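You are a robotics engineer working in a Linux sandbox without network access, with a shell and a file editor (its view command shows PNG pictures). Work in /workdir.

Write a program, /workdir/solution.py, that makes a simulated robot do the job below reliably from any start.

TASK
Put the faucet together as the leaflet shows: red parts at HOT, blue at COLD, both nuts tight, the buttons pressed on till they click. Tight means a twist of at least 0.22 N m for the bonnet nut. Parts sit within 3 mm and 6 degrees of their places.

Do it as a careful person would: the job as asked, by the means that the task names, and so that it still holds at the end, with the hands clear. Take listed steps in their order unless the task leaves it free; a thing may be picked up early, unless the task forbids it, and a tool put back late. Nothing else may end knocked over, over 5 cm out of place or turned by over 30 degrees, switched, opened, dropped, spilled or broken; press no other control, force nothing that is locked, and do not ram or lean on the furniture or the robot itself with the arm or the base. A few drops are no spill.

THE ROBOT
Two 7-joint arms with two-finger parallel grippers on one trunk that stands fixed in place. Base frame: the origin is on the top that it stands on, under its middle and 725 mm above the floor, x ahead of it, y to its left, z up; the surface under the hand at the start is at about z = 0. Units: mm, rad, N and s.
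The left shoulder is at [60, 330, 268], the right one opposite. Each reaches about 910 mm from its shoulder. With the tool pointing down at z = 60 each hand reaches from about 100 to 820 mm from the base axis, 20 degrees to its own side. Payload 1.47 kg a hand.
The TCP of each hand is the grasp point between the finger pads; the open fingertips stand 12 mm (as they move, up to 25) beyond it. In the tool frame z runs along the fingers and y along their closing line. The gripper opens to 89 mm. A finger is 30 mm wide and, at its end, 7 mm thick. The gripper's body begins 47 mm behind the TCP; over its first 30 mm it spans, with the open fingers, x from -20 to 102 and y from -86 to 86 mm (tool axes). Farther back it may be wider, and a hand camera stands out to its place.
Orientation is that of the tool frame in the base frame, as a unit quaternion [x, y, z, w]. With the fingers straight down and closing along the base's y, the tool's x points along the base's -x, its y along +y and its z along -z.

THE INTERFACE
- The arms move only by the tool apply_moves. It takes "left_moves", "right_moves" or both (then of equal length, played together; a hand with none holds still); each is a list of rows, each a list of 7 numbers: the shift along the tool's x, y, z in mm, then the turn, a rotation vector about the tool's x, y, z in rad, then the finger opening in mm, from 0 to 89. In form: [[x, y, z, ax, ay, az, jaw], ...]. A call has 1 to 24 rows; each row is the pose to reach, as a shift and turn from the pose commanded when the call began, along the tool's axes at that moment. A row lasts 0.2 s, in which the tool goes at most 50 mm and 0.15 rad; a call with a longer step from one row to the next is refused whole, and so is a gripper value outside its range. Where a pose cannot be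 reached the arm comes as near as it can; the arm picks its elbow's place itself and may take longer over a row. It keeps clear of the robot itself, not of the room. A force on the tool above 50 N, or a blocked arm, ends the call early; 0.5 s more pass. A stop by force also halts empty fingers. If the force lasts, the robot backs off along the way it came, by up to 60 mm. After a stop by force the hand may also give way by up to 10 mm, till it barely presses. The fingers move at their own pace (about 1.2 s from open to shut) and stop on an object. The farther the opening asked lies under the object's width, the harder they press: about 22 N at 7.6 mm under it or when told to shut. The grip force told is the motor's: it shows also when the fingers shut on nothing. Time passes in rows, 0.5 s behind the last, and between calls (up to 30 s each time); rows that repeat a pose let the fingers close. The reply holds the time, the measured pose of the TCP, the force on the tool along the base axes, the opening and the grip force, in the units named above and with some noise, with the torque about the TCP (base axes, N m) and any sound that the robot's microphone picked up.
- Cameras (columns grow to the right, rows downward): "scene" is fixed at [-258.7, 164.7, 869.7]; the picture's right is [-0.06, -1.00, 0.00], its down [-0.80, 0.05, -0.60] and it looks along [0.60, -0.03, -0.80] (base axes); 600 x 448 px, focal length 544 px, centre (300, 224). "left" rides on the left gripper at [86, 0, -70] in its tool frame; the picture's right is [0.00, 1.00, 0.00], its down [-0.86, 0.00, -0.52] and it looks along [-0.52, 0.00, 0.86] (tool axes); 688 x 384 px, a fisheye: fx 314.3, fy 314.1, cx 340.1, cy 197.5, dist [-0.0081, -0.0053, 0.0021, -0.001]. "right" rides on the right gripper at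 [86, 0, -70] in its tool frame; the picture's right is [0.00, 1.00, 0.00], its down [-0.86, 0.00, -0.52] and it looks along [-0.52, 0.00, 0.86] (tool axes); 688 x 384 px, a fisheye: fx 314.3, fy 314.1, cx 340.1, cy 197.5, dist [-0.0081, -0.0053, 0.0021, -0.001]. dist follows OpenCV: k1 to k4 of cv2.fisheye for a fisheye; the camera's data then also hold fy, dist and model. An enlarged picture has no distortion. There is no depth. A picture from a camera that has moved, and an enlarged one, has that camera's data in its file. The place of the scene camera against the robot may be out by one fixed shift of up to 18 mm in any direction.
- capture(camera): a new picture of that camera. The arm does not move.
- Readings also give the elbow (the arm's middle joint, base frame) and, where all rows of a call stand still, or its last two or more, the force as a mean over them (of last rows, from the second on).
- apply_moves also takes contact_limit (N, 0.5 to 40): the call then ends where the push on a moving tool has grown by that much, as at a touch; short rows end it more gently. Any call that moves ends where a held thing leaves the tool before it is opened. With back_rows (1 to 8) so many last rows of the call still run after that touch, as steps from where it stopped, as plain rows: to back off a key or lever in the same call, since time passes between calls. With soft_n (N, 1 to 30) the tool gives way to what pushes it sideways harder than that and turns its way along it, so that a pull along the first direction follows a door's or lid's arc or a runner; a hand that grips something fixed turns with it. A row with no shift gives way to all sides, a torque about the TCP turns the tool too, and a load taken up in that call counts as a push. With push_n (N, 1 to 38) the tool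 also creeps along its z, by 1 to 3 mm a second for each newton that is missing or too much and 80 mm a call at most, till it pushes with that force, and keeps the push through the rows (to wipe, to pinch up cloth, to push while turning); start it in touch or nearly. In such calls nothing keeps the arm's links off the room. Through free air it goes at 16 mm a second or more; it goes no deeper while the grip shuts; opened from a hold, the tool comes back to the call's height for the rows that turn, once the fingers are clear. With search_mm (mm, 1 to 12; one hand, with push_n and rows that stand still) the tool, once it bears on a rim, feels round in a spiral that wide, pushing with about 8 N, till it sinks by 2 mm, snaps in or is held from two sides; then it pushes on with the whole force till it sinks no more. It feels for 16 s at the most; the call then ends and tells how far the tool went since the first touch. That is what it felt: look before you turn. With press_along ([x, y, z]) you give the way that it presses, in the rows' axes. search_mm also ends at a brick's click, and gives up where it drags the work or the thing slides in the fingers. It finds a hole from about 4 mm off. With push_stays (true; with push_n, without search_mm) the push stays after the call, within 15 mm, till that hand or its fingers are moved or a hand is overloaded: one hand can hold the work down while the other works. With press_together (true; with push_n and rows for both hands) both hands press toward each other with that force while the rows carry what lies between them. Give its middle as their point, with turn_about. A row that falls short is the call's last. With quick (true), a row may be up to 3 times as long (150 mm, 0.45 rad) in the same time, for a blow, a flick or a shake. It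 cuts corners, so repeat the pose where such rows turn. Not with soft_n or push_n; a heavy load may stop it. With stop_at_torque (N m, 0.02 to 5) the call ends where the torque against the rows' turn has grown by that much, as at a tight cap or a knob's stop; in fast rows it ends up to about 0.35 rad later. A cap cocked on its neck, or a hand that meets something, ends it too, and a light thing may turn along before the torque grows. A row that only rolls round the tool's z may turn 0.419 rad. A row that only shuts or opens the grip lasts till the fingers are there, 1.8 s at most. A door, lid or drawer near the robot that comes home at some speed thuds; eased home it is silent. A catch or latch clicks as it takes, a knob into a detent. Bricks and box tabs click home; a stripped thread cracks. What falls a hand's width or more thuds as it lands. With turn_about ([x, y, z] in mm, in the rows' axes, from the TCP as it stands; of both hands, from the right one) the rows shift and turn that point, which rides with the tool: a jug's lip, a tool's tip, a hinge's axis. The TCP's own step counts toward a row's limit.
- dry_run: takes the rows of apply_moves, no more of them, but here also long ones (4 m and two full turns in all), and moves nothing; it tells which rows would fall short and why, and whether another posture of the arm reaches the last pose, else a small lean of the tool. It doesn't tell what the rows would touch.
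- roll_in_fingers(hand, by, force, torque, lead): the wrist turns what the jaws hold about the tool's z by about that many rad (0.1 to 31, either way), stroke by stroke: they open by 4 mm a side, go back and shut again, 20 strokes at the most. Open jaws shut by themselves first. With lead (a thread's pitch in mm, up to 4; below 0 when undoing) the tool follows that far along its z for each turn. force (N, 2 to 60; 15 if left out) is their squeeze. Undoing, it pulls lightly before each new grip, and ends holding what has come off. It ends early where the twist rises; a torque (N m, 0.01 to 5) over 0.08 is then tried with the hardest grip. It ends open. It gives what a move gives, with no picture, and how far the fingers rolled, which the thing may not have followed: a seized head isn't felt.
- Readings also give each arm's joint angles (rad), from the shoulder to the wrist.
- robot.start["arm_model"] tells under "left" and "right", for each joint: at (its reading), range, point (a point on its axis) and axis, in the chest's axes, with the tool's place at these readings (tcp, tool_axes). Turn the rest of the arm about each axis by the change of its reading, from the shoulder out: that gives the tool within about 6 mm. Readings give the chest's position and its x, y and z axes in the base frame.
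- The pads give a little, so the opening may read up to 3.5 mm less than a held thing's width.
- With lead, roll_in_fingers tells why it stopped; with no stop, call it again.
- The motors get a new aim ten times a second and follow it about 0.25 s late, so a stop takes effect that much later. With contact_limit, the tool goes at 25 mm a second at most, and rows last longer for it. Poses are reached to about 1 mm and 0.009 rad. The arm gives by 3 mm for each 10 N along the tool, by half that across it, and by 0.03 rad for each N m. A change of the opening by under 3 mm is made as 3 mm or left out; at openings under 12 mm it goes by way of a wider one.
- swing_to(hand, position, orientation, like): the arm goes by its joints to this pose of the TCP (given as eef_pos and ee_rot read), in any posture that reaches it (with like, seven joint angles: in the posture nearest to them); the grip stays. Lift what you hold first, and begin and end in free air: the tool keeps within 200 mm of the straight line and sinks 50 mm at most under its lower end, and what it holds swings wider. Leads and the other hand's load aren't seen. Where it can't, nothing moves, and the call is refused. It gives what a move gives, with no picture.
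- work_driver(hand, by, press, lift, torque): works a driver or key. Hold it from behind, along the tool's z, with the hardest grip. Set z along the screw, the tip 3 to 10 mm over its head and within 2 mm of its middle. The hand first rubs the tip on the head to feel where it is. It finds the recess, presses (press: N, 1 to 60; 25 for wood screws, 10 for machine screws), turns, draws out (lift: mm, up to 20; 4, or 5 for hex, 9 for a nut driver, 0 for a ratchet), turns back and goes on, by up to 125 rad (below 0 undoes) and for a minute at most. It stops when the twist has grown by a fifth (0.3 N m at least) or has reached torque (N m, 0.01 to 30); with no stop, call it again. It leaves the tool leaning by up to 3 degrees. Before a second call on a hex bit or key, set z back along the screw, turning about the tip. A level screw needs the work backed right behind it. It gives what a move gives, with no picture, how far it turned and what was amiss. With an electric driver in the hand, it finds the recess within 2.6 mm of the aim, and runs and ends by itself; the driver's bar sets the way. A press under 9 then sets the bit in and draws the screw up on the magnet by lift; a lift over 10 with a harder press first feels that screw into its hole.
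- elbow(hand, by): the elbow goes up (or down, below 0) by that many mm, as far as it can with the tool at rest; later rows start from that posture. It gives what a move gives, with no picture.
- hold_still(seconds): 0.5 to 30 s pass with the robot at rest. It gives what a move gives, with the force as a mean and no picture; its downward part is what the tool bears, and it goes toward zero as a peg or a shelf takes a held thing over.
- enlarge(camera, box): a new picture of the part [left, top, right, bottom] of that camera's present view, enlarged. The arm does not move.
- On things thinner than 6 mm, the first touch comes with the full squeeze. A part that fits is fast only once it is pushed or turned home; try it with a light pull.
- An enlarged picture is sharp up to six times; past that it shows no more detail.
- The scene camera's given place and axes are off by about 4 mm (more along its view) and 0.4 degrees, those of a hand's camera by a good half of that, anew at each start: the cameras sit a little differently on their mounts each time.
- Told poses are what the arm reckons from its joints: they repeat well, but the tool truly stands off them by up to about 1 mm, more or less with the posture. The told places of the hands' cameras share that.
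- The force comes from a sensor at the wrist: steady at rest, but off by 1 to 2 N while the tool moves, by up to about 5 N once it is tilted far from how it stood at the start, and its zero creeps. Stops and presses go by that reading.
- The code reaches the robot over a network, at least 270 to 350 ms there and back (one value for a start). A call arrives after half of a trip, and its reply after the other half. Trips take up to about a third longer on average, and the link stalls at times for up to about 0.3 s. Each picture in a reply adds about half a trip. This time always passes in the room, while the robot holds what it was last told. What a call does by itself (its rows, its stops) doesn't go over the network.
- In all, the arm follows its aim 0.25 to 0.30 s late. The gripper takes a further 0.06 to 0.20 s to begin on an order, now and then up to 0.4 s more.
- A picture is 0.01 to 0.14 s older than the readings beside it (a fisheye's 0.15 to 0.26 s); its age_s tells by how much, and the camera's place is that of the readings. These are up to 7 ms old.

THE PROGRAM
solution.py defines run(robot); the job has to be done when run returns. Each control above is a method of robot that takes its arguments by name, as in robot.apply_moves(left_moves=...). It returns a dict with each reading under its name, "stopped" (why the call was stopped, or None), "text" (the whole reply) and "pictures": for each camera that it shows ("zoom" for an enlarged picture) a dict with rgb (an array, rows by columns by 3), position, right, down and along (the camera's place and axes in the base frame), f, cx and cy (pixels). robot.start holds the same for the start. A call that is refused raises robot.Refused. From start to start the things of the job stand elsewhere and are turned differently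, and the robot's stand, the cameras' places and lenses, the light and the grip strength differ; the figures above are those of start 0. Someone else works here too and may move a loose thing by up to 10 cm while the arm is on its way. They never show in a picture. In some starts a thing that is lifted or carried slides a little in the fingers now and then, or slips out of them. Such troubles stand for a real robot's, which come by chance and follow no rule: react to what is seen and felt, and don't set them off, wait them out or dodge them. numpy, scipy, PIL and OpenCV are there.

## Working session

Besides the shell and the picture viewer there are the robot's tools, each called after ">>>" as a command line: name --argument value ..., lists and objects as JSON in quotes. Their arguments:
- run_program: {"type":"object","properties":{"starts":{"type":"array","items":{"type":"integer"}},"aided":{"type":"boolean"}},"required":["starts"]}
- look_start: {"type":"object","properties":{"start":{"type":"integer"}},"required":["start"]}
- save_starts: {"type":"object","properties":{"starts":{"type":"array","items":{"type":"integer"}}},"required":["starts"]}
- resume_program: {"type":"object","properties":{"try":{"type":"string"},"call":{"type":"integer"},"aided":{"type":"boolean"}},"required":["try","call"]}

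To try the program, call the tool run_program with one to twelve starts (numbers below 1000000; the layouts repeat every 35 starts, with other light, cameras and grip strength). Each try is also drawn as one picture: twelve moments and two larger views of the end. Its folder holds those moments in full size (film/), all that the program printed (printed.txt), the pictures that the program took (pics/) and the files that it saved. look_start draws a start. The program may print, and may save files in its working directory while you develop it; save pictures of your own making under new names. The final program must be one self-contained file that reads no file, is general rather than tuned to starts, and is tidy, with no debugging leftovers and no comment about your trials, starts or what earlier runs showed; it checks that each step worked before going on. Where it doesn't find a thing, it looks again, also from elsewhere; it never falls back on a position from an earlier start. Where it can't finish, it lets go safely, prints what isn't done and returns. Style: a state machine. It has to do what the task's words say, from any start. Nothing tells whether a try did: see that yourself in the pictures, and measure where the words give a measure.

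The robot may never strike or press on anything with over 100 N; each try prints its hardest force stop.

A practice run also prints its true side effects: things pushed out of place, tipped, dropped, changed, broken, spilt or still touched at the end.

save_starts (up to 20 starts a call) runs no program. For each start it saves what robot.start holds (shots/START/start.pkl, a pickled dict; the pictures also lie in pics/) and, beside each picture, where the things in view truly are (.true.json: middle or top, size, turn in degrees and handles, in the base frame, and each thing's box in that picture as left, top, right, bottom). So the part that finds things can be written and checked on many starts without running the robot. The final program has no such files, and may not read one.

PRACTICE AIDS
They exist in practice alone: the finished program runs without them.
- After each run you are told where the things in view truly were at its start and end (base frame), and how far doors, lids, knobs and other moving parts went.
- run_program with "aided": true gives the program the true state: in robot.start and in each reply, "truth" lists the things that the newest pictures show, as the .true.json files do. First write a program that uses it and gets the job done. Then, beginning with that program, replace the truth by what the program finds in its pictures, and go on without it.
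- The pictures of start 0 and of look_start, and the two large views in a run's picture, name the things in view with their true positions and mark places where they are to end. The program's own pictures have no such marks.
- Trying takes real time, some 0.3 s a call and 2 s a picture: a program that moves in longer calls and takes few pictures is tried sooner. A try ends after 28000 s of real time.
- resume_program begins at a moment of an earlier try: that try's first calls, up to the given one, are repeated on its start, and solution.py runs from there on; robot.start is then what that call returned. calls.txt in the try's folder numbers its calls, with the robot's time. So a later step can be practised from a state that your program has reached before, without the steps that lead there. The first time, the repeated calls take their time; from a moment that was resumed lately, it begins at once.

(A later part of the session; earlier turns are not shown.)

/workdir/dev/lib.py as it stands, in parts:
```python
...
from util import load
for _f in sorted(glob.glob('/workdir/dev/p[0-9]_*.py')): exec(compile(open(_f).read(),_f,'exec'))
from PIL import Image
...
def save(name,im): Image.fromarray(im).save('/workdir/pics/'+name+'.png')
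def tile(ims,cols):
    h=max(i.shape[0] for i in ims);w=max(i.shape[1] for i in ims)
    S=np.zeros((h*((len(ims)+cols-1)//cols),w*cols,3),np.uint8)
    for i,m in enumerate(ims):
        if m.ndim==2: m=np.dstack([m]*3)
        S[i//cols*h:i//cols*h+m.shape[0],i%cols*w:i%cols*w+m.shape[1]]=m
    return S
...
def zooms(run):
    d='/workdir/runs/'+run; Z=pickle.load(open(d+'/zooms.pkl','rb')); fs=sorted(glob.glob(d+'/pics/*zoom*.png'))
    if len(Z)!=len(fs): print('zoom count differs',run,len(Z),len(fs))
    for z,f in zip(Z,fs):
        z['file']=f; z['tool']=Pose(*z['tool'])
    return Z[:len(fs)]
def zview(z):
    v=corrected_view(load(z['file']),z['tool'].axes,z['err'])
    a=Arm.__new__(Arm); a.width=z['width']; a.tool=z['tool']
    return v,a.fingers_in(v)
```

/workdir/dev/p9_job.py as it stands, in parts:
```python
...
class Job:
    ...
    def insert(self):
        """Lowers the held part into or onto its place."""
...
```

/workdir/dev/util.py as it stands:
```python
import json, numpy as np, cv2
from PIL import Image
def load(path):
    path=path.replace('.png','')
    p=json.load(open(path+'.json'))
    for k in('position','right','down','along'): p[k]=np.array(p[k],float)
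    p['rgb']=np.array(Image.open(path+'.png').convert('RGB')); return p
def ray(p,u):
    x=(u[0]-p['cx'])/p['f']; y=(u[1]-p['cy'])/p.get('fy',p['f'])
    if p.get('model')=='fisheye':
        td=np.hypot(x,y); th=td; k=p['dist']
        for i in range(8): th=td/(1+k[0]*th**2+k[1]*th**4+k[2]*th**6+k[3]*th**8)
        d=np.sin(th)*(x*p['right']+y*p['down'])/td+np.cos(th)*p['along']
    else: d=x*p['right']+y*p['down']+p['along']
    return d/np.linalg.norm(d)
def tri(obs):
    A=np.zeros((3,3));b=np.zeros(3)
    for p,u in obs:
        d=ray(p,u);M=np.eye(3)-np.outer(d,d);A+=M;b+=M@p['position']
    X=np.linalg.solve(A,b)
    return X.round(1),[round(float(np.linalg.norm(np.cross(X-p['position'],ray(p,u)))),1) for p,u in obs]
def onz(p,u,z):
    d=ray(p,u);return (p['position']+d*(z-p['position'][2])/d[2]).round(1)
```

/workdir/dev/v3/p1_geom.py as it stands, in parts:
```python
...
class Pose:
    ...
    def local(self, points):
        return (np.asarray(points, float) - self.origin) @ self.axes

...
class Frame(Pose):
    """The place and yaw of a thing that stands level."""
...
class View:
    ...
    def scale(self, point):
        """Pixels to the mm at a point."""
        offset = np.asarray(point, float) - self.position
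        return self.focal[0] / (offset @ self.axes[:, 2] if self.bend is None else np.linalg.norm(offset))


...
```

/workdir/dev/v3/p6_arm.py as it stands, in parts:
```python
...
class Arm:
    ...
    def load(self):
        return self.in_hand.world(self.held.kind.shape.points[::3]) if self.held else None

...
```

>>> run_program --starts '[35,36,37,38,40,41,43,45,47,48,51,54]' --aided true

```text
start 35: the program crashed; ended at 92 s after 55 calls; force stops 0; side effects: none; picture: runs/014_start35/film.png
truly, at the start (base frame, mm): red cartridge middle [526.0, 109.0, 34.0], turned 118.0 degrees; cross handle middle [291.0, 161.0, 12.0], turned 167.0 degrees; blue cartridge middle [418.0, 335.0, 12.0], turned -148.0 degrees; cross handle middle [34.0, -120.0, 12.0], turned -73.0 degrees; pop-up rod middle [547.0, 250.0, 45.0], turned -124.0 degrees; bonnet nut middle [105.0, 95.0, 7.0], turned 137.0 degrees; red index button middle [163.0, -163.0, 6.0], turned 124.0 degrees; bonnet nut middle [166.0, -85.0, 7.0], turned -114.0 degrees; blue index button middle [181.0, -272.0, 6.0], turned 154.0 degrees; leaflet middle [588.0, -91.0, 133.0], turned -149.0 degrees; drilled block middle [523.0, 267.0, 20.0], turned -124.0 degrees
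truly, at the end (base frame, mm): red cartridge middle [388.0, 38.0, 124.0], turned 106.0 degrees; cross handle middle [291.0, 161.0, 12.0], turned 167.0 degrees; blue cartridge middle [418.0, 335.0, 12.0], turned -148.0 degrees; cross handle middle [34.0, -120.0, 12.0], turned -73.0 degrees; pop-up rod middle [547.0, 250.0, 45.0], turned -124.0 degrees; bonnet nut middle [105.0, 95.0, 7.0], turned 137.0 degrees; red index button middle [163.0, -163.0, 6.0], turned 124.0 degrees; bonnet nut middle [166.0, -85.0, 7.0], turned -114.0 degrees; blue index button middle [181.0, -272.0, 6.0], turned 154.0 degrees; leaflet middle [588.0, -91.0, 133.0], turned -149.0 degrees; drilled block middle [523.0, 267.0, 20.0], turned -124.0 degrees
Traceback (most recent call last):
  File "solution.py", line 2112, in run
    job.grasp = job.planner.best_grasp([part], step, job.arm, 1.5)
                ~~~~~~~~~~~~~~~~~~~~~~^^^^^^^^^^^^^^^^^^^^^^^^^^^^
  File "solution.py", line 1551, in best_grasp
    if cost < lowest_cost and self.leads_on(grasp, step):
                              ~~~~~~~~~~~~~^^^^^^^^^^^^^
  File "solution.py", line 1558, in leads_on
    return (self.placing(*hold, step) if step and grasp.direct() else self.resting_place(*hold, 10)) is not None
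                                                                      ~~~~~~~~~~~~~~~~~~^^^^^^^^^^^
  File "solution.py", line 1577, in resting_place
    for place, change in itertools.product(places * (cost <= ways[0][0] + latitude), sorted(wrap(around(8)), key=abs)):
                                           ~~~~~~~^~~~~~~~~~~~~~~~~~~~~~~~~~~~~~~~~
TypeError: can't multiply sequence by non-int of type 'numpy.bool'

start 36: the program ran to its end; ended at 360 s after 202 calls; force stops 0; side effects: none; picture: runs/014_start36/film.png
truly, at the start (base frame, mm): red cartridge middle [261.0, 140.0, 34.0], turned 116.0 degrees; cross handle middle [92.0, 66.0, 12.0], turned -136.0 degrees; blue cartridge middle [555.0, 72.0, 34.0], turned -99.0 degrees; cross handle middle [113.0, -85.0, 12.0], turned -32.0 degrees; pop-up rod middle [479.0, 304.0, 45.0], turned -157.0 degrees; bonnet nut middle [217.0, 92.0, 7.0], turned 6.0 degrees; red index button middle [367.0, -60.0, 6.0], turned -32.0 degrees; bonnet nut middle [219.0, -73.0, 7.0], turned -28.0 degrees; blue index button middle [332.0, -195.0, 6.0], turned 98.0 degrees; leaflet middle [642.0, -61.0, 133.0], turned -140.0 degrees; drilled block middle [468.0, 332.0, 20.0], turned -157.0 degrees
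truly, at the end (base frame, mm): red cartridge middle [222.0, 86.0, 16.0], turned -77.0 degrees; cross handle middle [306.0, -88.0, 12.0], turned 80.0 degrees; blue cartridge middle [421.0, 37.0, 74.0], turned -99.0 degrees; cross handle middle [106.0, -9.0, 12.0], turned -71.0 degrees; pop-up rod middle [553.0, 244.0, 5.0], turned -30.0 degrees; bonnet nut middle [181.0, 103.0, 7.0], turned 126.0 degrees; red index button middle [568.0, 230.0, 6.0], turned -64.0 degrees; bonnet nut middle [462.0, -77.0, 18.0], turned 55.0 degrees; blue index button middle [336.0, -263.0, 10.0], turned -110.0 degrees; chrome polish bottle middle [247.0, -530.0, 85.0], turned -135.0 degrees
Not done: nut at HOT, blue cartridge at HOT, handle at HOT, nut at HOT, blue button at HOT, rod at HOT, red button at HOT, red cartridge at HOT, handle at HOT, red cartridge at HOT, blue cartridge at COLD, nut at HOT, nut at COLD, handle at HOT, handle at COLD, red button at HOT, blue button at COLD, rod at the middle

start 37: the program ran to its end; ended at 331 s after 184 calls; force stops 0; side effects: none; picture: runs/014_start37/film.png
truly, at the start (base frame, mm): red cartridge middle [368.0, 37.0, 34.0], turned -150.0 degrees; cross handle middle [264.0, -186.0, 12.0], turned -5.0 degrees; blue cartridge middle [435.0, -324.0, 34.0], turned 158.0 degrees; cross handle middle [655.0, -348.0, 12.0], turned 134.0 degrees; pop-up rod middle [209.0, -52.0, 45.0], turned -59.0 degrees; bonnet nut middle [537.0, -295.0, 7.0], turned 118.0 degrees; red index button middle [531.0, -94.0, 6.0], turned 139.0 degrees; bonnet nut middle [484.0, -417.0, 7.0], turned -62.0 degrees; blue index button middle [614.0, -193.0, 6.0], turned 59.0 degrees; leaflet middle [591.0, 76.0, 133.0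], turned -56.0 degrees; drilled block middle [184.0, -67.0, 20.0], turned -59.0 degrees
truly, at the end (base frame, mm): red cartridge middle [409.0, -84.0, 95.0], turned -168.0 degrees; cross handle middle [431.0, -286.0, 12.0], turned -134.0 degrees; blue cartridge middle [390.0, 71.0, 12.0], turned -29.0 degrees; cross handle middle [663.0, -172.0, 12.0], turned 154.0 degrees; pop-up rod middle [539.0, -25.0, 5.0], turned 42.0 degrees; bonnet nut middle [500.0, 27.0, 18.0], turned -170.0 degrees; red index button middle [531.0, -94.0, 6.0], turned 139.0 degrees; bonnet nut middle [528.0, -60.0, 7.0], turned -39.0 degrees; blue index button middle [652.0, -254.0, 6.0], turned 61.0 degrees; faucet grease jar middle [304.0, 445.0, 20.0], turned -45.0 degrees
Not done: red button at HOT, nut at HOT, blue button at HOT, rod at HOT, blue cartridge at HOT, handle at HOT, nut at HOT, handle at HOT, red cartridge at HOT, red cartridge at HOT, blue cartridge at COLD, nut at HOT, nut at COLD, handle at HOT, handle at COLD, red button at HOT, blue button at COLD, rod at the middle

start 38: the program ran to its end; ended at 374 s after 200 calls; force stops 0; side effects: none; picture: runs/014_start38/film.png
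truly, at the start (base frame, mm): red cartridge middle [313.0, -178.0, 34.0], turned -109.0 degrees; cross handle middle [777.0, -217.0, 12.0], turned -109.0 degrees; blue cartridge middle [180.0, 146.0, 34.0], turned -161.0 degrees; cross handle middle [319.0, -285.0, 12.0], turned 180.0 degrees; pop-up rod middle [263.0, 31.0, 45.0], turned -28.0 degrees; bonnet nut middle [477.0, -394.0, 7.0], turned -142.0 degrees; red index button middle [619.0, -217.0, 6.0], turned -60.0 degrees; bonnet nut middle [646.0, -390.0, 7.0], turned 60.0 degrees; blue index button middle [518.0, -419.0, 6.0], turned -135.0 degrees; leaflet middle [609.0, 32.0, 133.0], turned -55.0 degrees; drilled block middle [249.0, 4.0, 20.0], turned -28.0 degrees
truly, at the end (base frame, mm): red cartridge middle [317.0, -264.0, 16.0], turned -160.0 degrees; cross handle middle [546.0, -87.0, 12.0], turned 92.0 degrees; blue cartridge middle [409.0, -84.0, 95.0], turned -157.0 degrees; cross handle middle [428.0, -163.0, 58.0], turned 146.0 degrees; pop-up rod middle [457.0, -22.0, 5.0], turned -174.0 degrees; bonnet nut middle [458.0, -302.0, 7.0], turned -132.0 degrees; red index button middle [630.0, -252.0, 10.0], turned 7.0 degrees; bonnet nut middle [640.0, -345.0, 7.0], turned 15.0 degrees; blue index button middle [474.0, -39.0, 6.0], turned 162.0 degrees; faucet grease jar middle [304.0, 445.0, 20.0], turned -45.0 degrees
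Not done: blue cartridge at HOT, nut at HOT, nut at HOT, handle at HOT, blue button at HOT, red cartridge at HOT, red button at HOT, rod at HOT, handle at HOT, red cartridge at HOT, blue cartridge at COLD, nut at HOT, nut at COLD, handle at HOT, handle at COLD, red button at HOT, blue button at COLD, rod at the middle

start 40: the program ran to its end; ended at 315 s after 178 calls; force stops 0; side effects: none; picture: runs/014_start40/film.png
truly, at the start (base frame, mm): red cartridge middle [244.0, -172.0, 34.0], turned 78.0 degrees; cross handle middle [315.0, -259.0, 12.0], turned -120.0 degrees; blue cartridge middle [214.0, -217.0, 34.0], turned 49.0 degrees; cross handle middle [287.0, -359.0, 12.0], turned 107.0 degrees; pop-up rod middle [195.0, 60.0, 45.0], turned -60.0 degrees; bonnet nut middle [437.0, -307.0, 7.0], turned -119.0 degrees; red index button middle [551.0, -265.0, 6.0], turned -151.0 degrees; bonnet nut middle [343.0, -476.0, 7.0], turned 89.0 degrees; blue index button middle [595.0, -334.0, 6.0], turned 9.0 degrees; leaflet middle [621.0, 43.0, 133.0], turned -47.0 degrees
truly, at the end (base frame, mm): red cartridge middle [136.0, -147.0, 16.0], turned -128.0 degrees; cross handle middle [384.0, 115.0, 12.0], turned -5.0 degrees; blue cartridge middle [181.0, -262.0, 16.0], turned 139.0 degrees; cross handle middle [251.0, -21.0, 12.0], turned -31.0 degrees; pop-up rod middle [470.0, -84.0, 5.0], turned -31.0 degrees; bonnet nut middle [437.0, -307.0, 7.0], turned -119.0 degrees; red index button middle [343.0, -205.0, 46.0], turned 81.0 degrees; bonnet nut middle [369.0, -304.0, 7.0], turned 99.0 degrees; blue index button middle [410.0, -157.0, 77.0], turned 14.0 degrees
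Not done: nut at HOT, handle at HOT, handle at HOT, nut at HOT, blue cartridge at HOT, red cartridge at HOT, blue button at HOT, rod at HOT, red button at HOT, red cartridge at HOT, blue cartridge at COLD, nut at HOT, nut at COLD, handle at HOT, handle at COLD, red button at HOT, blue button at COLD, rod at the middle

start 41: the program ran to its end; ended at 352 s after 209 calls; force stops 0; side effects: faucet nut0 on the floor; picture: runs/014_start41/film.png
truly, at the start (base frame, mm): red cartridge middle [169.0, -165.0, 34.0], turned 174.0 degrees; cross handle middle [318.0, -350.0, 12.0], turned 90.0 degrees; blue cartridge middle [363.0, -2.0, 34.0], turned 171.0 degrees; cross handle middle [601.0, -259.0, 12.0], turned 156.0 degrees; pop-up rod middle [165.0, 80.0, 45.0], turned -26.0 degrees; bonnet nut middle [220.0, -237.0, 7.0], turned 61.0 degrees; red index button middle [428.0, -121.0, 6.0], turned -171.0 degrees; bonnet nut middle [415.0, -316.0, 7.0], turned -68.0 degrees; blue index button middle [462.0, -435.0, 6.0], turned 97.0 degrees; leaflet middle [612.0, -18.0, 133.0], turned -45.0 degrees; drilled block middle [152.0, 53.0, 20.0], turned -26.0 degrees
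truly, at the end (base frame, mm): red cartridge middle [408.0, -289.0, 14.0], turned 137.0 degrees; cross handle middle [270.0, -278.0, 12.0], turned -96.0 degrees; blue cartridge middle [310.0, 104.0, 12.0], turned 143.0 degrees; cross handle middle [454.0, -73.0, 12.0], turned 121.0 degrees; pop-up rod middle [68.0, 122.0, 5.0], turned -176.0 degrees; red index button middle [486.0, -175.0, 6.0], turned 6.0 degrees; bonnet nut middle [436.0, -297.0, 7.0], turned -99.0 degrees; blue index button middle [376.0, -193.0, 62.0], turned 106.0 degrees
Not done: nut at HOT, red button at HOT, blue cartridge at HOT, red cartridge at HOT, handle at HOT, blue button at HOT, nut at HOT, handle at HOT, rod at HOT, red cartridge at HOT, blue cartridge at COLD, nut at HOT, nut at COLD, handle at HOT, handle at COLD, red button at HOT, blue button at COLD, rod at the middle

start 43: the program ran to its end; ended at 326 s after 188 calls; force stops 0; side effects: none; picture: runs/014_start43/film.png
truly, at the start (base frame, mm): red cartridge middle [419.0, 410.0, 34.0], turned -144.0 degrees; cross handle middle [385.0, 288.0, 12.0], turned 103.0 degrees; blue cartridge middle [654.0, 426.0, 34.0], turned 154.0 degrees; cross handle middle [209.0, -169.0, 12.0], turned 134.0 degrees; pop-up rod middle [626.0, 257.0, 45.0], turned -130.0 degrees; bonnet nut middle [327.0, 165.0, 7.0], turned 11.0 degrees; red index button middle [374.0, -35.0, 6.0], turned 130.0 degrees; bonnet nut middle [290.0, 14.0, 7.0], turned 106.0 degrees; blue index button middle [248.0, -62.0, 6.0], turned 74.0 degrees; leaflet middle [675.0, 3.0, 133.0], turned -139.0 degrees; drilled block middle [603.0, 277.0, 20.0], turned -130.0 degrees
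truly, at the end (base frame, mm): red cartridge middle [446.0, 216.0, 56.0], turned -128.0 degrees; cross handle middle [565.0, 361.0, 12.0], turned -12.0 degrees; blue cartridge middle [369.0, 40.0, 56.0], turned 165.0 degrees; cross handle middle [365.0, -36.0, 12.0], turned -145.0 degrees; pop-up rod middle [733.0, 279.0, 5.0], turned -137.0 degrees; bonnet nut middle [593.0, 89.0, 7.0], turned 101.0 degrees; red index button middle [387.0, -40.0, 6.0], turned 134.0 degrees; bonnet nut middle [360.0, -72.0, 7.0], turned -126.0 degrees; blue index button middle [254.0, -56.0, 6.0], turned 86.0 degrees; chrome polish bottle middle [318.0, -460.0, 85.0], turned -135.0 degrees
Not done: blue cartridge at HOT, nut at HOT, red button at HOT, blue button at HOT, handle at HOT, rod at HOT, nut at HOT, red cartridge at HOT, handle at HOT, red cartridge at HOT, blue cartridge at COLD, nut at HOT, nut at COLD, handle at HOT, handle at COLD, red button at HOT, blue button at COLD, rod at the middle

start 45: the program ran to its end; ended at 346 s after 199 calls; force stops 0; side effects: faucet hot button on the floor; picture: runs/014_start45/film.png
truly, at the start (base frame, mm): red cartridge middle [205.0, -259.0, 34.0], turned 104.0 degrees; cross handle middle [524.0, -82.0, 12.0], turned 152.0 degrees; blue cartridge middle [318.0, -52.0, 34.0], turned 80.0 degrees; cross handle middle [295.0, -308.0, 12.0], turned 54.0 degrees; pop-up rod middle [209.0, 30.0, 45.0], turned -66.0 degrees; bonnet nut middle [502.0, -318.0, 7.0], turned -161.0 degrees; red index button middle [582.0, -198.0, 6.0], turned -33.0 degrees; bonnet nut middle [608.0, -398.0, 7.0], turned -85.0 degrees; blue index button middle [680.0, -385.0, 6.0], turned 137.0 degrees; leaflet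 middle [615.0, 49.0, 133.0], turned -48.0 degrees; drilled block middle [181.0, 18.0, 20.0], turned -66.0 degrees
truly, at the end (base frame, mm): red cartridge middle [245.0, -234.0, 16.0], turned 147.0 degrees; cross handle middle [532.0, -92.0, 12.0], turned -102.0 degrees; blue cartridge middle [691.0, -210.0, 16.0], turned 81.0 degrees; cross handle middle [237.0, -106.0, 12.0], turned -21.0 degrees; pop-up rod middle [422.0, -143.0, 96.0], turned -79.0 degrees; bonnet nut middle [753.0, -781.0, 12.0], turned -46.0 degrees; red index button middle [-2803.0, -915.0, -715.0], turned 151.0 degrees; bonnet nut middle [518.0, -425.0, 7.0], turned 82.0 degrees; blue index button middle [630.0, -133.0, 6.0], turned 19.0 degrees
Not done: rod at HOT, blue cartridge at HOT, nut at HOT, nut at HOT, blue button at HOT, handle at HOT, handle at HOT, red button at HOT, red cartridge at HOT, nut at HOT, red cartridge at HOT, blue cartridge at COLD, nut at HOT, nut at COLD, handle at HOT, handle at COLD, red button at HOT, blue button at COLD, rod at the middle

start 47: the program crashed; ended at 192 s after 117 calls; force stops 0; side effects: none; picture: runs/014_start47/film.png
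truly, at the start (base frame, mm): red cartridge middle [192.0, 6.0, 34.0], turned 22.0 degrees; cross handle middle [469.0, 150.0, 12.0], turned 34.0 degrees; blue cartridge middle [331.0, -92.0, 34.0], turned -57.0 degrees; cross handle middle [803.0, -42.0, 12.0], turned 132.0 degrees; pop-up rod middle [184.0, -76.0, 45.0], turned -14.0 degrees; bonnet nut middle [560.0, -266.0, 7.0], turned 18.0 degrees; red index button middle [576.0, 56.0, 6.0], turned -17.0 degrees; bonnet nut middle [660.0, -179.0, 7.0], turned 84.0 degrees; blue index button middle [717.0, 194.0, 6.0], turned -91.0 degrees; leaflet middle [402.0, 330.0, 133.0], turned -1.0 degrees; drilled block middle [177.0, -105.0, 20.0], turned -14.0 degrees
truly, at the end (base frame, mm): red cartridge middle [261.0, 2.0, 14.0], turned 162.0 degrees; cross handle middle [469.0, 150.0, 12.0], turned 34.0 degrees; blue cartridge middle [331.0, -92.0, 34.0], turned -57.0 degrees; cross handle middle [803.0, -42.0, 12.0], turned 132.0 degrees; pop-up rod middle [326.0, 95.0, 5.0], turned -64.0 degrees; bonnet nut middle [560.0, -266.0, 7.0], turned 18.0 degrees; red index button middle [544.0, 99.0, 6.0], turned 88.0 degrees; bonnet nut middle [605.0, -42.0, 7.0], turned -32.0 degrees; blue index button middle [717.0, 194.0, 6.0], turned -91.0 degrees; drilled block middle [177.0, -105.0, 20.0], turned -14.0 degrees; leaflet middle [402.0, 330.0, 133.0], turned -1.0 degrees
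Traceback (most recent call last):
  File "solution.py", line 2112, in run
    job.grasp = job.planner.best_grasp([part], step, job.arm, 1.5)
                ~~~~~~~~~~~~~~~~~~~~~~^^^^^^^^^^^^^^^^^^^^^^^^^^^^
  File "solution.py", line 1551, in best_grasp
    if cost < lowest_cost and self.leads_on(grasp, step):
                              ~~~~~~~~~~~~~^^^^^^^^^^^^^
  File "solution.py", line 1558, in leads_on
    return (self.placing(*hold, step) if step and grasp.direct() else self.resting_place(*hold, 10)) is not None
                                                                      ~~~~~~~~~~~~~~~~~~^^^^^^^^^^^
  File "solution.py", line 1577, in resting_place
    for place, change in itertools.product(places * (cost <= ways[0][0] + latitude), sorted(wrap(around(8)), key=abs)):
                                           ~~~~~~~^~~~~~~~~~~~~~~~~~~~~~~~~~~~~~~~~
TypeError: can't multiply sequence by non-int of type 'numpy.bool'

start 48: the program ran to its end; ended at 315 s after 183 calls; force stops 0; side effects: none; picture: runs/014_start48/film.png
truly, at the start (base frame, mm): red cartridge middle [205.0, 123.0, 34.0], turned 137.0 degrees; cross handle middle [330.0, -201.0, 12.0], turned 11.0 degrees; blue cartridge middle [237.0, 177.0, 34.0], turned -15.0 degrees; cross handle middle [101.0, -87.0, 12.0], turned -96.0 degrees; pop-up rod middle [574.0, 217.0, 45.0], turned -108.0 degrees; bonnet nut middle [158.0, 37.0, 7.0], turned -103.0 degrees; red index button middle [274.0, -71.0, 6.0], turned 151.0 degrees; bonnet nut middle [88.0, 122.0, 7.0], turned 172.0 degrees; blue index button middle [241.0, -95.0, 6.0], turned 25.0 degrees; drilled block middle [545.0, 226.0, 20.0], turned -108.0 degrees; leaflet middle [616.0, -78.0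, 133.0], turned -131.0 degrees
truly, at the end (base frame, mm): red cartridge middle [272.0, 31.0, 64.0], turned -137.0 degrees; cross handle middle [316.0, -134.0, 12.0], turned 27.0 degrees; blue cartridge middle [286.0, 162.0, 16.0], turned -69.0 degrees; cross handle middle [230.0, -67.0, 12.0], turned 70.0 degrees; pop-up rod middle [524.0, 24.0, 5.0], turned 76.0 degrees; bonnet nut middle [278.0, 23.0, 47.0], turned -120.0 degrees; red index button middle [411.0, 85.0, 62.0], turned 163.0 degrees; bonnet nut middle [212.0, 389.0, 7.0], turned -116.0 degrees; blue index button middle [224.0, -103.0, 6.0], turned 17.0 degrees; chrome polish bottle middle [247.0, -530.0, 85.0], turned -135.0 degrees
Not done: nut at HOT, blue button at HOT, red button at HOT, handle at HOT, handle at HOT, blue cartridge at HOT, red cartridge at HOT, rod at HOT, nut at HOT, red cartridge at HOT, blue cartridge at COLD, nut at HOT, nut at COLD, handle at HOT, handle at COLD, red button at HOT, blue button at COLD, rod at the middle

start 51: the program ran to its end; ended at 315 s after 183 calls; force stops 0; side effects: none; picture: runs/014_start51/film.png
truly, at the start (base frame, mm): red cartridge middle [216.0, -30.0, 34.0], turned 63.0 degrees; cross handle middle [239.0, -277.0, 12.0], turned -77.0 degrees; blue cartridge middle [380.0, -84.0, 34.0], turned -78.0 degrees; cross handle middle [302.0, -516.0, 12.0], turned -3.0 degrees; pop-up rod middle [161.0, -101.0, 45.0], turned -45.0 degrees; bonnet nut middle [497.0, -355.0, 7.0], turned -94.0 degrees; red index button middle [453.0, -176.0, 6.0], turned -173.0 degrees; bonnet nut middle [476.0, -564.0, 7.0], turned 34.0 degrees; blue index button middle [592.0, -343.0, 6.0], turned 101.0 degrees; leaflet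 middle [558.0, -11.0, 133.0], turned -45.0 degrees; drilled block middle [140.0, -122.0, 20.0], turned -45.0 degrees
truly, at the end (base frame, mm): red cartridge middle [335.0, 109.0, 16.0], turned 166.0 degrees; cross handle middle [593.0, -631.0, 12.0], turned -110.0 degrees; blue cartridge middle [508.0, -116.0, 12.0], turned -132.0 degrees; cross handle middle [317.0, -291.0, 12.0], turned 0.0 degrees; pop-up rod middle [161.0, -101.0, 45.0], turned -45.0 degrees; bonnet nut middle [503.0, -362.0, 7.0], turned -85.0 degrees; red index button middle [284.0, 166.0, 10.0], turned 106.0 degrees; bonnet nut middle [411.0, -227.0, 84.0], turned 27.0 degrees; blue index button middle [737.0, -509.0, 10.0], turned -77.0 degrees; faucet grease jar middle [233.0, 375.0, 20.0], turned -45.0 degrees
Not done: nut at HOT, red cartridge at HOT, blue cartridge at HOT, rod at HOT, nut at HOT, handle at HOT, handle at HOT, blue button at HOT, red button at HOT, red cartridge at HOT, blue cartridge at COLD, nut at HOT, nut at COLD, handle at HOT, handle at COLD, red button at HOT, blue button at COLD, rod at the middle

start 54: the program ran to its end; ended at 312 s after 182 calls; force stops 0; side effects: none; picture: runs/014_start54/film.png
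truly, at the start (base frame, mm): red cartridge middle [575.0, 194.0, 34.0], turned -76.0 degrees; cross handle middle [382.0, -69.0, 12.0], turned -3.0 degrees; blue cartridge middle [226.0, -19.0, 34.0], turned -35.0 degrees; cross handle middle [179.0, -153.0, 12.0], turned 143.0 degrees; pop-up rod middle [504.0, 228.0, 45.0], turned -132.0 degrees; bonnet nut middle [239.0, 180.0, 7.0], turned -146.0 degrees; red index button middle [236.0, -116.0, 6.0], turned -175.0 degrees; bonnet nut middle [101.0, -7.0, 7.0], turned 81.0 degrees; blue index button middle [302.0, -165.0, 6.0], turned -121.0 degrees; drilled block middle [481.0, 248.0, 20.0], turned -132.0 degrees; leaflet middle [605.0, -89.0, 133.0], turned -138.0 degrees
truly, at the end (base frame, mm): red cartridge middle [411.0, 86.0, 95.0], turned -66.0 degrees; cross handle middle [310.0, -213.0, 12.0], turned -159.0 degrees; blue cartridge middle [293.0, -165.0, 16.0], turned 5.0 degrees; cross handle middle [338.0, -145.0, 12.0], turned -100.0 degrees; pop-up rod middle [495.0, 345.0, 18.0], turned -119.0 degrees; bonnet nut middle [253.0, 174.0, 7.0], turned 16.0 degrees; red index button middle [154.0, -75.0, 6.0], turned -152.0 degrees; bonnet nut middle [51.0, -145.0, 7.0], turned 11.0 degrees; blue index button middle [313.0, -174.0, 6.0], turned -123.0 degrees; chrome polish bottle middle [247.0, -530.0, 85.0], turned -135.0 degrees
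Not done: nut at HOT, blue button at HOT, handle at HOT, nut at HOT, blue cartridge at HOT, rod at HOT, red cartridge at HOT, red button at HOT, handle at HOT, red cartridge at HOT, blue cartridge at COLD, nut at HOT, nut at COLD, handle at HOT, handle at COLD, red button at HOT, blue button at COLD, rod at the middle
```

```bash
cd /workdir/runs; grep -h -E "LANDED|SETBACK|refused" 014_*/log.txt | sed 's/^ *[0-9.]* //; s/np.float64//g; s/array//; s/LANDED //' | sort | cut -c1-150
```

```text
SETBACK the blue button lies otherwise than it seemed
SETBACK the blue cartridge is no longer where it was
SETBACK the fingers didn't close on the red button
SETBACK the hand didn't get down to the blue button
SETBACK the hand didn't get down to the red button
SETBACK the hand didn't get down to the red button
SETBACK the nut is no longer where it was
SETBACK the rod is no longer where it was
blue button ([254.0, -56.0, 6.0], 0, 86.0, ([ 11.47, 260.03,   6.  ]), 194.16784582502467)
blue button ([336.0, -263.0, 10.0], 90, -110.0, ([-192.5 ,  250.62,   10.  ]), 275.0283270949966)
blue button ([376.0, -193.0, 62.0], 0, 106.0, ([ 0.81, 52.03, 62.  ]), 1.473621936608622)
blue button ([410.0, -157.0, 77.0], 43, 14.0, ([ 0.93, 51.09, 77.  ]), 0.9755684776681616)
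blue button ([474.0, -39.0, 6.0], 180, 162.0, ([-78.02, -36.37,   6.  ]), 104.0156566071187)
blue button ([630.0, -133.0, 6.0], 180, 19.0, ([-171.92,  138.63,    6.  ]), 218.7226410219425)
blue button ([652.0, -254.0, 6.0], 0, 61.0, ([-51.58, 241.41,   6.  ]), 183.66642489123808)
blue button ([737.0, -509.0, 10.0], 90, -77.0, ([-30.62, 481.6 ,  10.  ]), 412.54811906345833)
blue cartridge ([230.0, -17.0, 34.0], 0, -34.0, ([ 56.14, 149.43,  34.  ]), 0.6217861939972266)
blue cartridge ([286.0, 162.0, 16.0], 80, -69.0, ([142.09, -17.67,  16.  ]), 36.53281807680404)
blue cartridge ([310.0, 104.0, 12.0], 102, 143.0, ([-163.12, -204.28,   12.  ]), 246.46751869289395)
blue cartridge ([369.0, 40.0, 56.0], 80, 165.0, ([ -2.17, 110.84,  56.  ]), 61.25564747456524)
blue cartridge ([390.0, 71.0, 12.0], 102, -29.0, ([ -96.75, -173.6 ,   12.  ]), 204.27146714092808)
blue cartridge ([409.0, -84.0, 95.0], 0, -157.0, ([ -0.28, -50.76,  95.  ]), 0.2825113262824858)
blue cartridge ([421.0, 37.0, 74.0], 0, -99.0, ([-42.19, -22.57,  74.  ]), 0.7483003225004458)
blue cartridge ([508.0, -116.0, 12.0], 102, -132.0, ([-147.4,   42. ,   12. ]), 135.44478247365566)
blue cartridge ([691.0, -210.0, 16.0], 80, 81.0, ([-160.75,  236.23,   16.  ]), 245.40703303611014)
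handle ([230.0, -67.0, 12.0], 0, 70.0, ([ 20.45, 184.27,  12.  ]), 135.03097298000299)
handle ([237.0, -106.0, 12.0], 0, -21.0, ([  87.33, -157.97,   12.  ]), 134.32723793052605)
handle ([251.0, -21.0, 12.0], 0, -31.0, ([  17.19, -157.5 ,   12.  ]), 108.07769556076147)
handle ([270.0, -278.0, 12.0], 180, -96.0, ([135.83,  36.88,  12.  ]), 91.34206973530694)
handle ([291.0, -1.0, 54.0], 13, -146.0, ([23.61, 95.81, 54.  ]), 25.953632391669537)
handle ([306.0, -88.0, 12.0], 0, 80.0, ([-48.19, 147.17,  12.  ]), 137.30101538715496)
handle ([316.0, -134.0, 12.0], 0, 27.0, ([-87.78, 171.21,  12.  ]), 62.370550272825405)
handle ([317.0, -291.0, 12.0], 180, 0.0, ([111.38,  30.2 ,  12.  ]), 80.91481584281969)
handle ([335.0, -144.0, 12.0], 180, -100.0, ([-107.85,  165.57,   12.  ]), 182.67630501077082)
handle ([346.0, -141.0, 12.0], 180, -99.0, ([-113.54,  155.69,   12.  ]), 132.19545653318815)
handle ([365.0, -35.0, 12.0], 0, -145.0, ([-52.3 , 166.77,  12.  ]), 39.38588996537832)
handle ([384.0, 115.0, 12.0], 0, -5.0, ([-173.03, -159.62,   12.  ]), 251.62331080292526)
handle ([428.0, -163.0, 58.0], 148, 146.0, ([42.37, 18.4 , 58.  ]), 44.42139036843515)
handle ([431.0, -286.0, 12.0], 0, -134.0, ([127.12, 107.5 ,  12.  ]), 133.80541863165578)
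handle ([454.0, -73.0, 12.0], 180, 121.0, ([-139.27,   22.65,   12.  ]), 107.42820353982971)
handle ([532.0, -92.0, 12.0], 0, -102.0, ([-131.46,   40.41,   12.  ]), 73.30962719499195)
handle ([546.0, -87.0, 12.0], 0, 92.0, ([-94.71,  48.54,  12.  ]), 67.1172251326596)
handle ([565.0, 361.0, 12.0], 0, -12.0, ([  85.73, -254.85,   12.  ]), 219.732255218157)
handle ([593.0, -631.0, 12.0], 0, -110.0, ([157.45, 465.69,  12.  ]), 443.96850963066856)
handle ([663.0, -172.0, 12.0], 180, 154.0, ([-117.42,  191.3 ,   12.  ]), 145.7159643230231)
nut ([1271.0, -5176.0, -705.0], 90, 101.0, ([2900.89, 4201.83, -705.  ]), 5060.272863220974)
nut ([181.0, 103.0, 7.0], 180, 126.0, ([174.96,  99.1 ,   7.  ]), 124.83504213189472)
nut ([212.0, 389.0, 7.0], 0, -116.0, ([ 354.56, -126.58,    7.  ]), 329.736769816335)
nut ([253.0, 174.0, 7.0], 180, 16.0, ([174.4 ,  -2.31,   7.  ]), 42.13091078333709)
nut ([279.0, 23.0, 47.0], 0, -120.0, ([49.11, 85.89, 47.  ]), 50.813948686456456)
nut ([359.0, -70.0, 7.0], 180, -126.0, ([-72.77, 195.79,   7.  ]), 147.3260085219809)
nut ([369.0, -304.0, 7.0], 0, 99.0, ([133.87, 126.04,   7.  ]), 28.729219354969832)
nut ([411.0, -227.0, 84.0], 0, 27.0, ([-0.3 , 51.62, 84.  ]), 0.874932933757542)
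nut ([425.0, -113.0, 76.0], 90, -149.0, ([  8.84, -18.9 ,  76.  ]), 27.706552355191373)
nut ([436.0, -297.0, 7.0], 0, -99.0, ([ 32.18, 167.93,   7.  ]), 88.51419495360705)
nut ([458.0, -302.0, 7.0], 0, -132.0, ([119.83, 137.65,   7.  ]), 6.870109222996689)
nut ([462.0, -77.0, 18.0], 42, 55.0, ([-151.46,   29.74,   18.  ]), 158.94690591907633)
nut ([503.0, -362.0, 7.0], 0, -85.0, ([ 30.4 , 212.08,   7.  ]), 18.503004079930925)
nut ([51.0, -145.0, 7.0], 180, 11.0, ([ 92.98, 366.38,   7.  ]), 255.0153006361615)
nut ([518.0, -425.0, 7.0], 180, 82.0, ([113.57, 266.34,   7.  ]), 233.28213082845994)
nut ([529.0, -60.0, 7.0], 180, -39.0, ([-102.12,   17.33,    7.  ]), 118.24680218872008)
nut ([593.0, 89.0, 7.0], 180, 101.0, ([-126.17,  -82.03,    7.  ]), 129.67547512738713)
nut ([605.0, -42.0, 7.0], 0, -32.0, ([ 72.18, 205.03,   7.  ]), 145.14100173821066)
nut ([640.0, -345.0, 7.0], 180, 15.0, ([ 22.06, 297.07,   7.  ]), 186.87235762013535)
nut ([753.0, -781.0, 12.0], 90, -46.0, ([198.5 , 684.37,  12.  ]), 642.6335625855068)
red button ([-2218.0, -1228.0, -715.0], 90, 152.0, ([ 2618.05, -1096.78,  -715.  ]), 2888.649334929657)
red button ([335.0, -159.0, 86.0], 0, -173.0, ([  5.17, -50.21,  86.  ]), 5.198468206093396)
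red button ([343.0, -205.0, 46.0], 0, 81.0, ([82.25, 37.66, 46.  ]), 83.29038250144357)
red button ([411.0, 85.0, 62.0], 0, 163.0, ([ -0.86, -51.12,  62.  ]), 0.9148845076204268)
red button ([486.0, -175.0, 6.0], 180, 6.0, ([-89.55, 117.29,   6.  ]), 91.44505337279206)
red button ([544.0, 99.0, 6.0], 180, 88.0, ([-68.76, 143.88,   6.  ]), 50.482647130857835)
red button ([566.0, 231.0, 6.0], 180, -63.0, ([  -9.05, -262.5 ,    6.  ]), 238.51460558988154)
red button ([630.0, -252.0, 10.0], 90, 7.0, ([-36.87, 224.42,  10.  ]), 39.095305928029624)
red cartridge ([136.0, -147.0, 16.0], 80, -128.0, ([ 187.6 , -149.73,   16.  ]), 194.19519053531747)
red cartridge ([224.0, 57.0, 15.0], 80, 149.0, ([112.04, 101.62,  15.  ]), 123.0264636123009)
red cartridge ([245.0, -234.0, 16.0], 80, 147.0, ([172.04, -61.67,  16.  ]), 166.96765934418332)
red cartridge ([261.0, 2.0, 14.0], 91, 162.0, ([  28.54, -139.01,   14.  ]), 66.18362263013977)
red cartridge ([272.0, 31.0, 64.0], 90, -137.0, ([59.71, 85.14, 64.  ]), 28.138302205047854)
red cartridge ([317.0, -264.0, 16.0], 80, -160.0, ([192.25,  10.84,  16.  ]), 141.58249382440877)
red cartridge ([335.0, 109.0, 16.0], 80, 166.0, ([-184.69, -239.36,   16.  ]), 260.2276979052567)
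red cartridge ([388.0, 38.0, 124.0], 0, 106.0, ([-17.47,  -1.32, 124.  ]), 14.42194171139259)
red cartridge ([408.0, -289.0, 14.0], 89, 137.0, ([ 46.27, 142.44,  14.  ]), 107.37321634868012)
red cartridge ([409.0, -84.0, 95.0], 0, -154.0, ([ -0.4 , -50.71,  95.  ]), 0.4085170011544344)
red cartridge ([411.0, 86.0, 95.0], 0, -66.0, ([  0.28, -51.19,  95.  ]), 1.432257526959342)
red cartridge ([446.0, 216.0, 56.0], 80, -128.0, ([ 67.6 , -68.15,  56.  ]), 42.486256022814565)
refused it found no way there; nothing moved
refused it found no way there; nothing moved
refused it found no way there; nothing moved
refused it found no way there; nothing moved
refused it found no way there; nothing moved
refused it found no way there; nothing moved
rod ([326.0, 95.0, 5.0], 86, -64.0, ([-64.53, -74.11,   5.  ]), 84.8445215638736)
rod ([422.0, -143.0, 96.0], 2, -79.0, ([-17.56,  -1.14,  96.  ]), 1.272130885741547)
rod ([457.0, -22.0, 5.0], 86, -174.0, ([-78.09, -60.41,   5.  ]), 71.13224275574065)
rod ([470.0, -84.0, 5.0], 86, -31.0, ([-93.12,  41.91,   5.  ]), 86.88858576372378)
rod ([495.0, 345.0, 18.0], 67, -119.0, ([ 123.16, -294.17,   18.  ]), 250.3262894698794)
rod ([524.0, 24.0, 5.0], 86, 76.0, ([-124.02,  -87.47,    5.  ]), 115.70551087660209)
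rod ([539.0, -25.0, 5.0], 86, 42.0, ([-133.97,   -0.3 ,    5.  ]), 117.57114151376055)
rod ([553.0, 244.0, 5.0], 86, -30.0, ([   9.33, -262.61,    5.  ]), 93.37994512704039)
rod ([68.0, 122.0, 5.0], 86, -176.0, ([  -5.14, -388.48,    5.  ]), 130.54541039597342)
rod ([733.0, 279.0, 5.0], 86, -137.0, ([ -91.12, -315.42,    5.  ]), 175.04193514499877)
```

```bash
cd /workdir/dev; cat >> lib.py <<'E'

def drops(pattern='014_*'):
    out=[]
    for d in sorted(glob.glob('/workdir/runs/'+pattern)):
        if not os.path.exists(d+'/drops.pkl'): continue
        run=d.split('/')[-1]; rec=pickle.load(open(d+'/drops.pkl','rb')); Z={z['n']:z for z in zooms(run)}
        for i,e in enumerate(rec['drops']):
            if e['centre'] is None or e['centre'][2]<0: continue
            e.update(run=run,i=i,z=Z.get(e['zoom']),F=Frame(*rec['faucet']),B=Frame(*rec['block']),L=Frame(*rec['leaflet']),centre=np.array(e['centre'],float),k=int(run.split('start')[1]))
            e['tag']='%s.%d %s'%(run.split('start')[1],i,e['kind']); out.append(e)
    return out
E
cat > /tmp/a.py <<'E'
import sys; sys.path.insert(0,'/workdir/dev')
from lib import *
ims=[]
for e in drops():
    c=e['centre']; t=e['truth']['tilt']
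    odd=c[2]>36 or (e['kind']=='rod') or (e['kind']=='nut' and t not in(0,180))
    if odd and e['z'] and not (abs(abs(e['F'].local(c)[1])-51)<3 and abs(e['F'].local(c)[0])<7):
        v,h=zview(e['z']); im=cv2.resize(v.rgb,(300,300),interpolation=cv2.INTER_AREA); cv2.putText(im,e['tag']+' z%d t%d'%(c[2],t),(3,14),0,.45,(0,255,0),1,cv2.LINE_AA); ims.append(im)
print(len(ims)); save('z',tile(ims,6))
E
python3 /tmp/a.py
```

```text
22
```

View /workdir/pics/z.png

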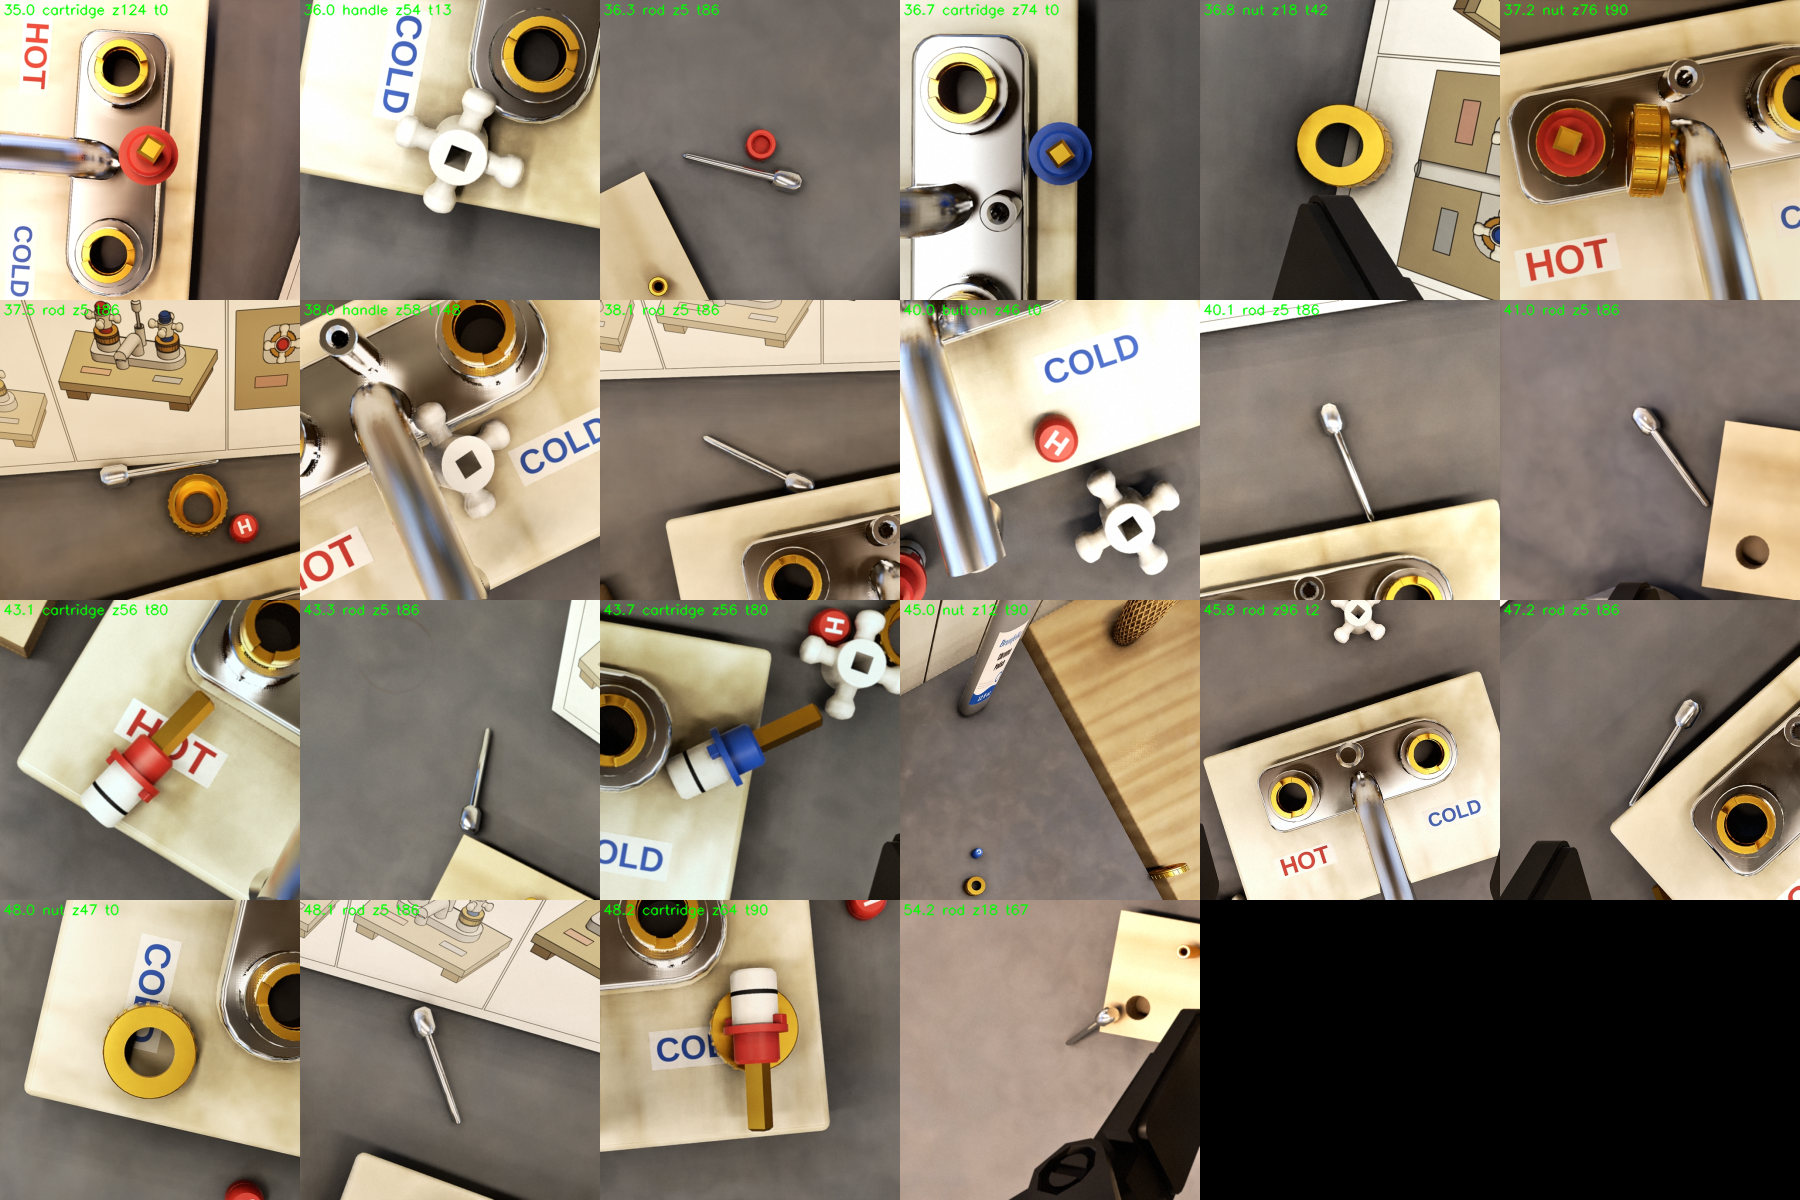

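```bash
cd /workdir/dev; grep -n "^def \|^class \|^# \|^[A-Z_]* = " p2_kin.py p4_parts.py | head -50; python3 - <<'E'
from lib import *
D=drops(); v,h=zview(D[3]['z']); print(len(D),v.size, v.scale(D[3]['centre']))
for t in D[0]['all']: print(t)
E
```

```text
p2_kin.py:1:class Chain:
p4_parts.py:1:# --------------------------------------------------------------------------
p4_parts.py:2:# The parts' shapes. A part's frame has its origin in the middle of its foot and z along its axis.
p4_parts.py:3:# --------------------------------------------------------------------------
p4_parts.py:5:def lathe(*profile, sides=28):
p4_parts.py:10:def cuboid(low, high):
p4_parts.py:15:def square(half, z):
p4_parts.py:19:def handle_arms():
p4_parts.py:25:class Shape:
p4_parts.py:46:ROD_PIECES = [("metal", lathe((2.1, 0), (2.1, 62), sides=12)),
p4_parts.py:48:SHAPES = {
p4_parts.py:76:# --------------------------------------------------------------------------
p4_parts.py:77:# Fitting a shape to an enlarged picture: first by its areas of colour, then by its edges
p4_parts.py:78:# --------------------------------------------------------------------------
p4_parts.py:80:def fill_hull(canvas, pixels, value):
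p4_parts.py:85:def render(shape, pose, view):
p4_parts.py:101:def ramp(values, middle, width):
p4_parts.py:105:def evidence(view, paint, hidden):
p4_parts.py:121:def match_areas(shape, pose, view, maps, normal, reach):
p4_parts.py:140:def area_quality(shape, pose, view, maps):
p4_parts.py:153:def outline(shape, pose, view):
p4_parts.py:183:def match_edges(shape, pose, view, freedoms, visible=None, span=2.0):
p4_parts.py:222:class Match:
p4_parts.py:237:def freedom(shift=(0, 0, 0), rotation=(0, 0, 0)):
p4_parts.py:241:def shrunk(view, paint, hidden):
p4_parts.py:246:def fit_resting(shape, paint, view, hidden, place, rests, reach):
p4_parts.py:269:def fit_gripped(shape, view, hidden, tool, width, pose, freedoms=None):
p4_parts.py:281:def fit_carried(shape, paint, view, hidden, tool, width, former, pivot):
p4_parts.py:307:def letter_h(right, up):
p4_parts.py:311:def letter_c(right, up):
p4_parts.py:316:def read_letter(view, top, paint):
p4_parts.py:333:def find_bore(view, guess, yaw):
85 [688 688] 5.210072659396252
{'name': 'red cartridge', 'centre': [388.0, 38.0, 124.0], 'size': [28.0, 28.0, 69.0], 'yaw': 106.0, 'tilt': 0, 'foot_top_z': [90.0, 159.0]}
{'name': 'cross handle', 'centre': [291.0, 161.0, 12.0], 'size': [56.0, 56.0, 24.0], 'yaw': 167.0, 'tilt': 0, 'foot_top_z': [0.0, 24.0]}
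{'name': 'blue cartridge', 'centre': [418.0, 335.0, 12.0], 'size': [28.0, 28.0, 69.0], 'yaw': -148.0, 'tilt': 102, 'foot_top_z': [-11.0, 35.0]}
{'name': 'cross handle', 'centre': [34.0, -120.0, 12.0], 'size': [56.0, 56.0, 24.0], 'yaw': -73.0, 'tilt': 0, 'foot_top_z': [0.0, 24.0]}
{'name': 'pop-up rod', 'centre': [547.0, 250.0, 45.0], 'size': [14.0, 14.0, 80.0], 'yaw': -124.0, 'tilt': 0, 'foot_top_z': [5.0, 85.0]}
{'name': 'bonnet nut', 'centre': [105.0, 95.0, 7.0], 'size': [38.0, 38.0, 14.0], 'yaw': 137.0, 'tilt': 0, 'foot_top_z': [0.0, 15.0]}
{'name': 'red index button', 'centre': [163.0, -163.0, 6.0], 'size': [19.0, 19.0, 12.0], 'yaw': 124.0, 'tilt': 0, 'foot_top_z': [0.0, 12.0]}
{'name': 'bonnet nut', 'centre': [166.0, -85.0, 7.0], 'size': [38.0, 38.0, 14.0], 'yaw': -114.0, 'tilt': 0, 'foot_top_z': [0.0, 15.0]}
{'name': 'blue index button', 'centre': [181.0, -272.0, 6.0], 'size': [19.0, 19.0, 12.0], 'yaw': 154.0, 'tilt': 0, 'foot_top_z': [0.0, 12.0]}
{'name': 'leaflet', 'centre': [588.0, -91.0, 133.0], 'size': [420.0, 193.0, 265.0], 'yaw': -149.0, 'tilt': 0, 'foot_top_z': [0.0, 265.0]}
{'name': 'drilled block', 'centre': [523.0, 267.0, 20.0], 'size': [140.0, 110.0, 40.0], 'yaw': -124.0, 'tilt': 0, 'foot_top_z': [0.0, 40.0]}
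```

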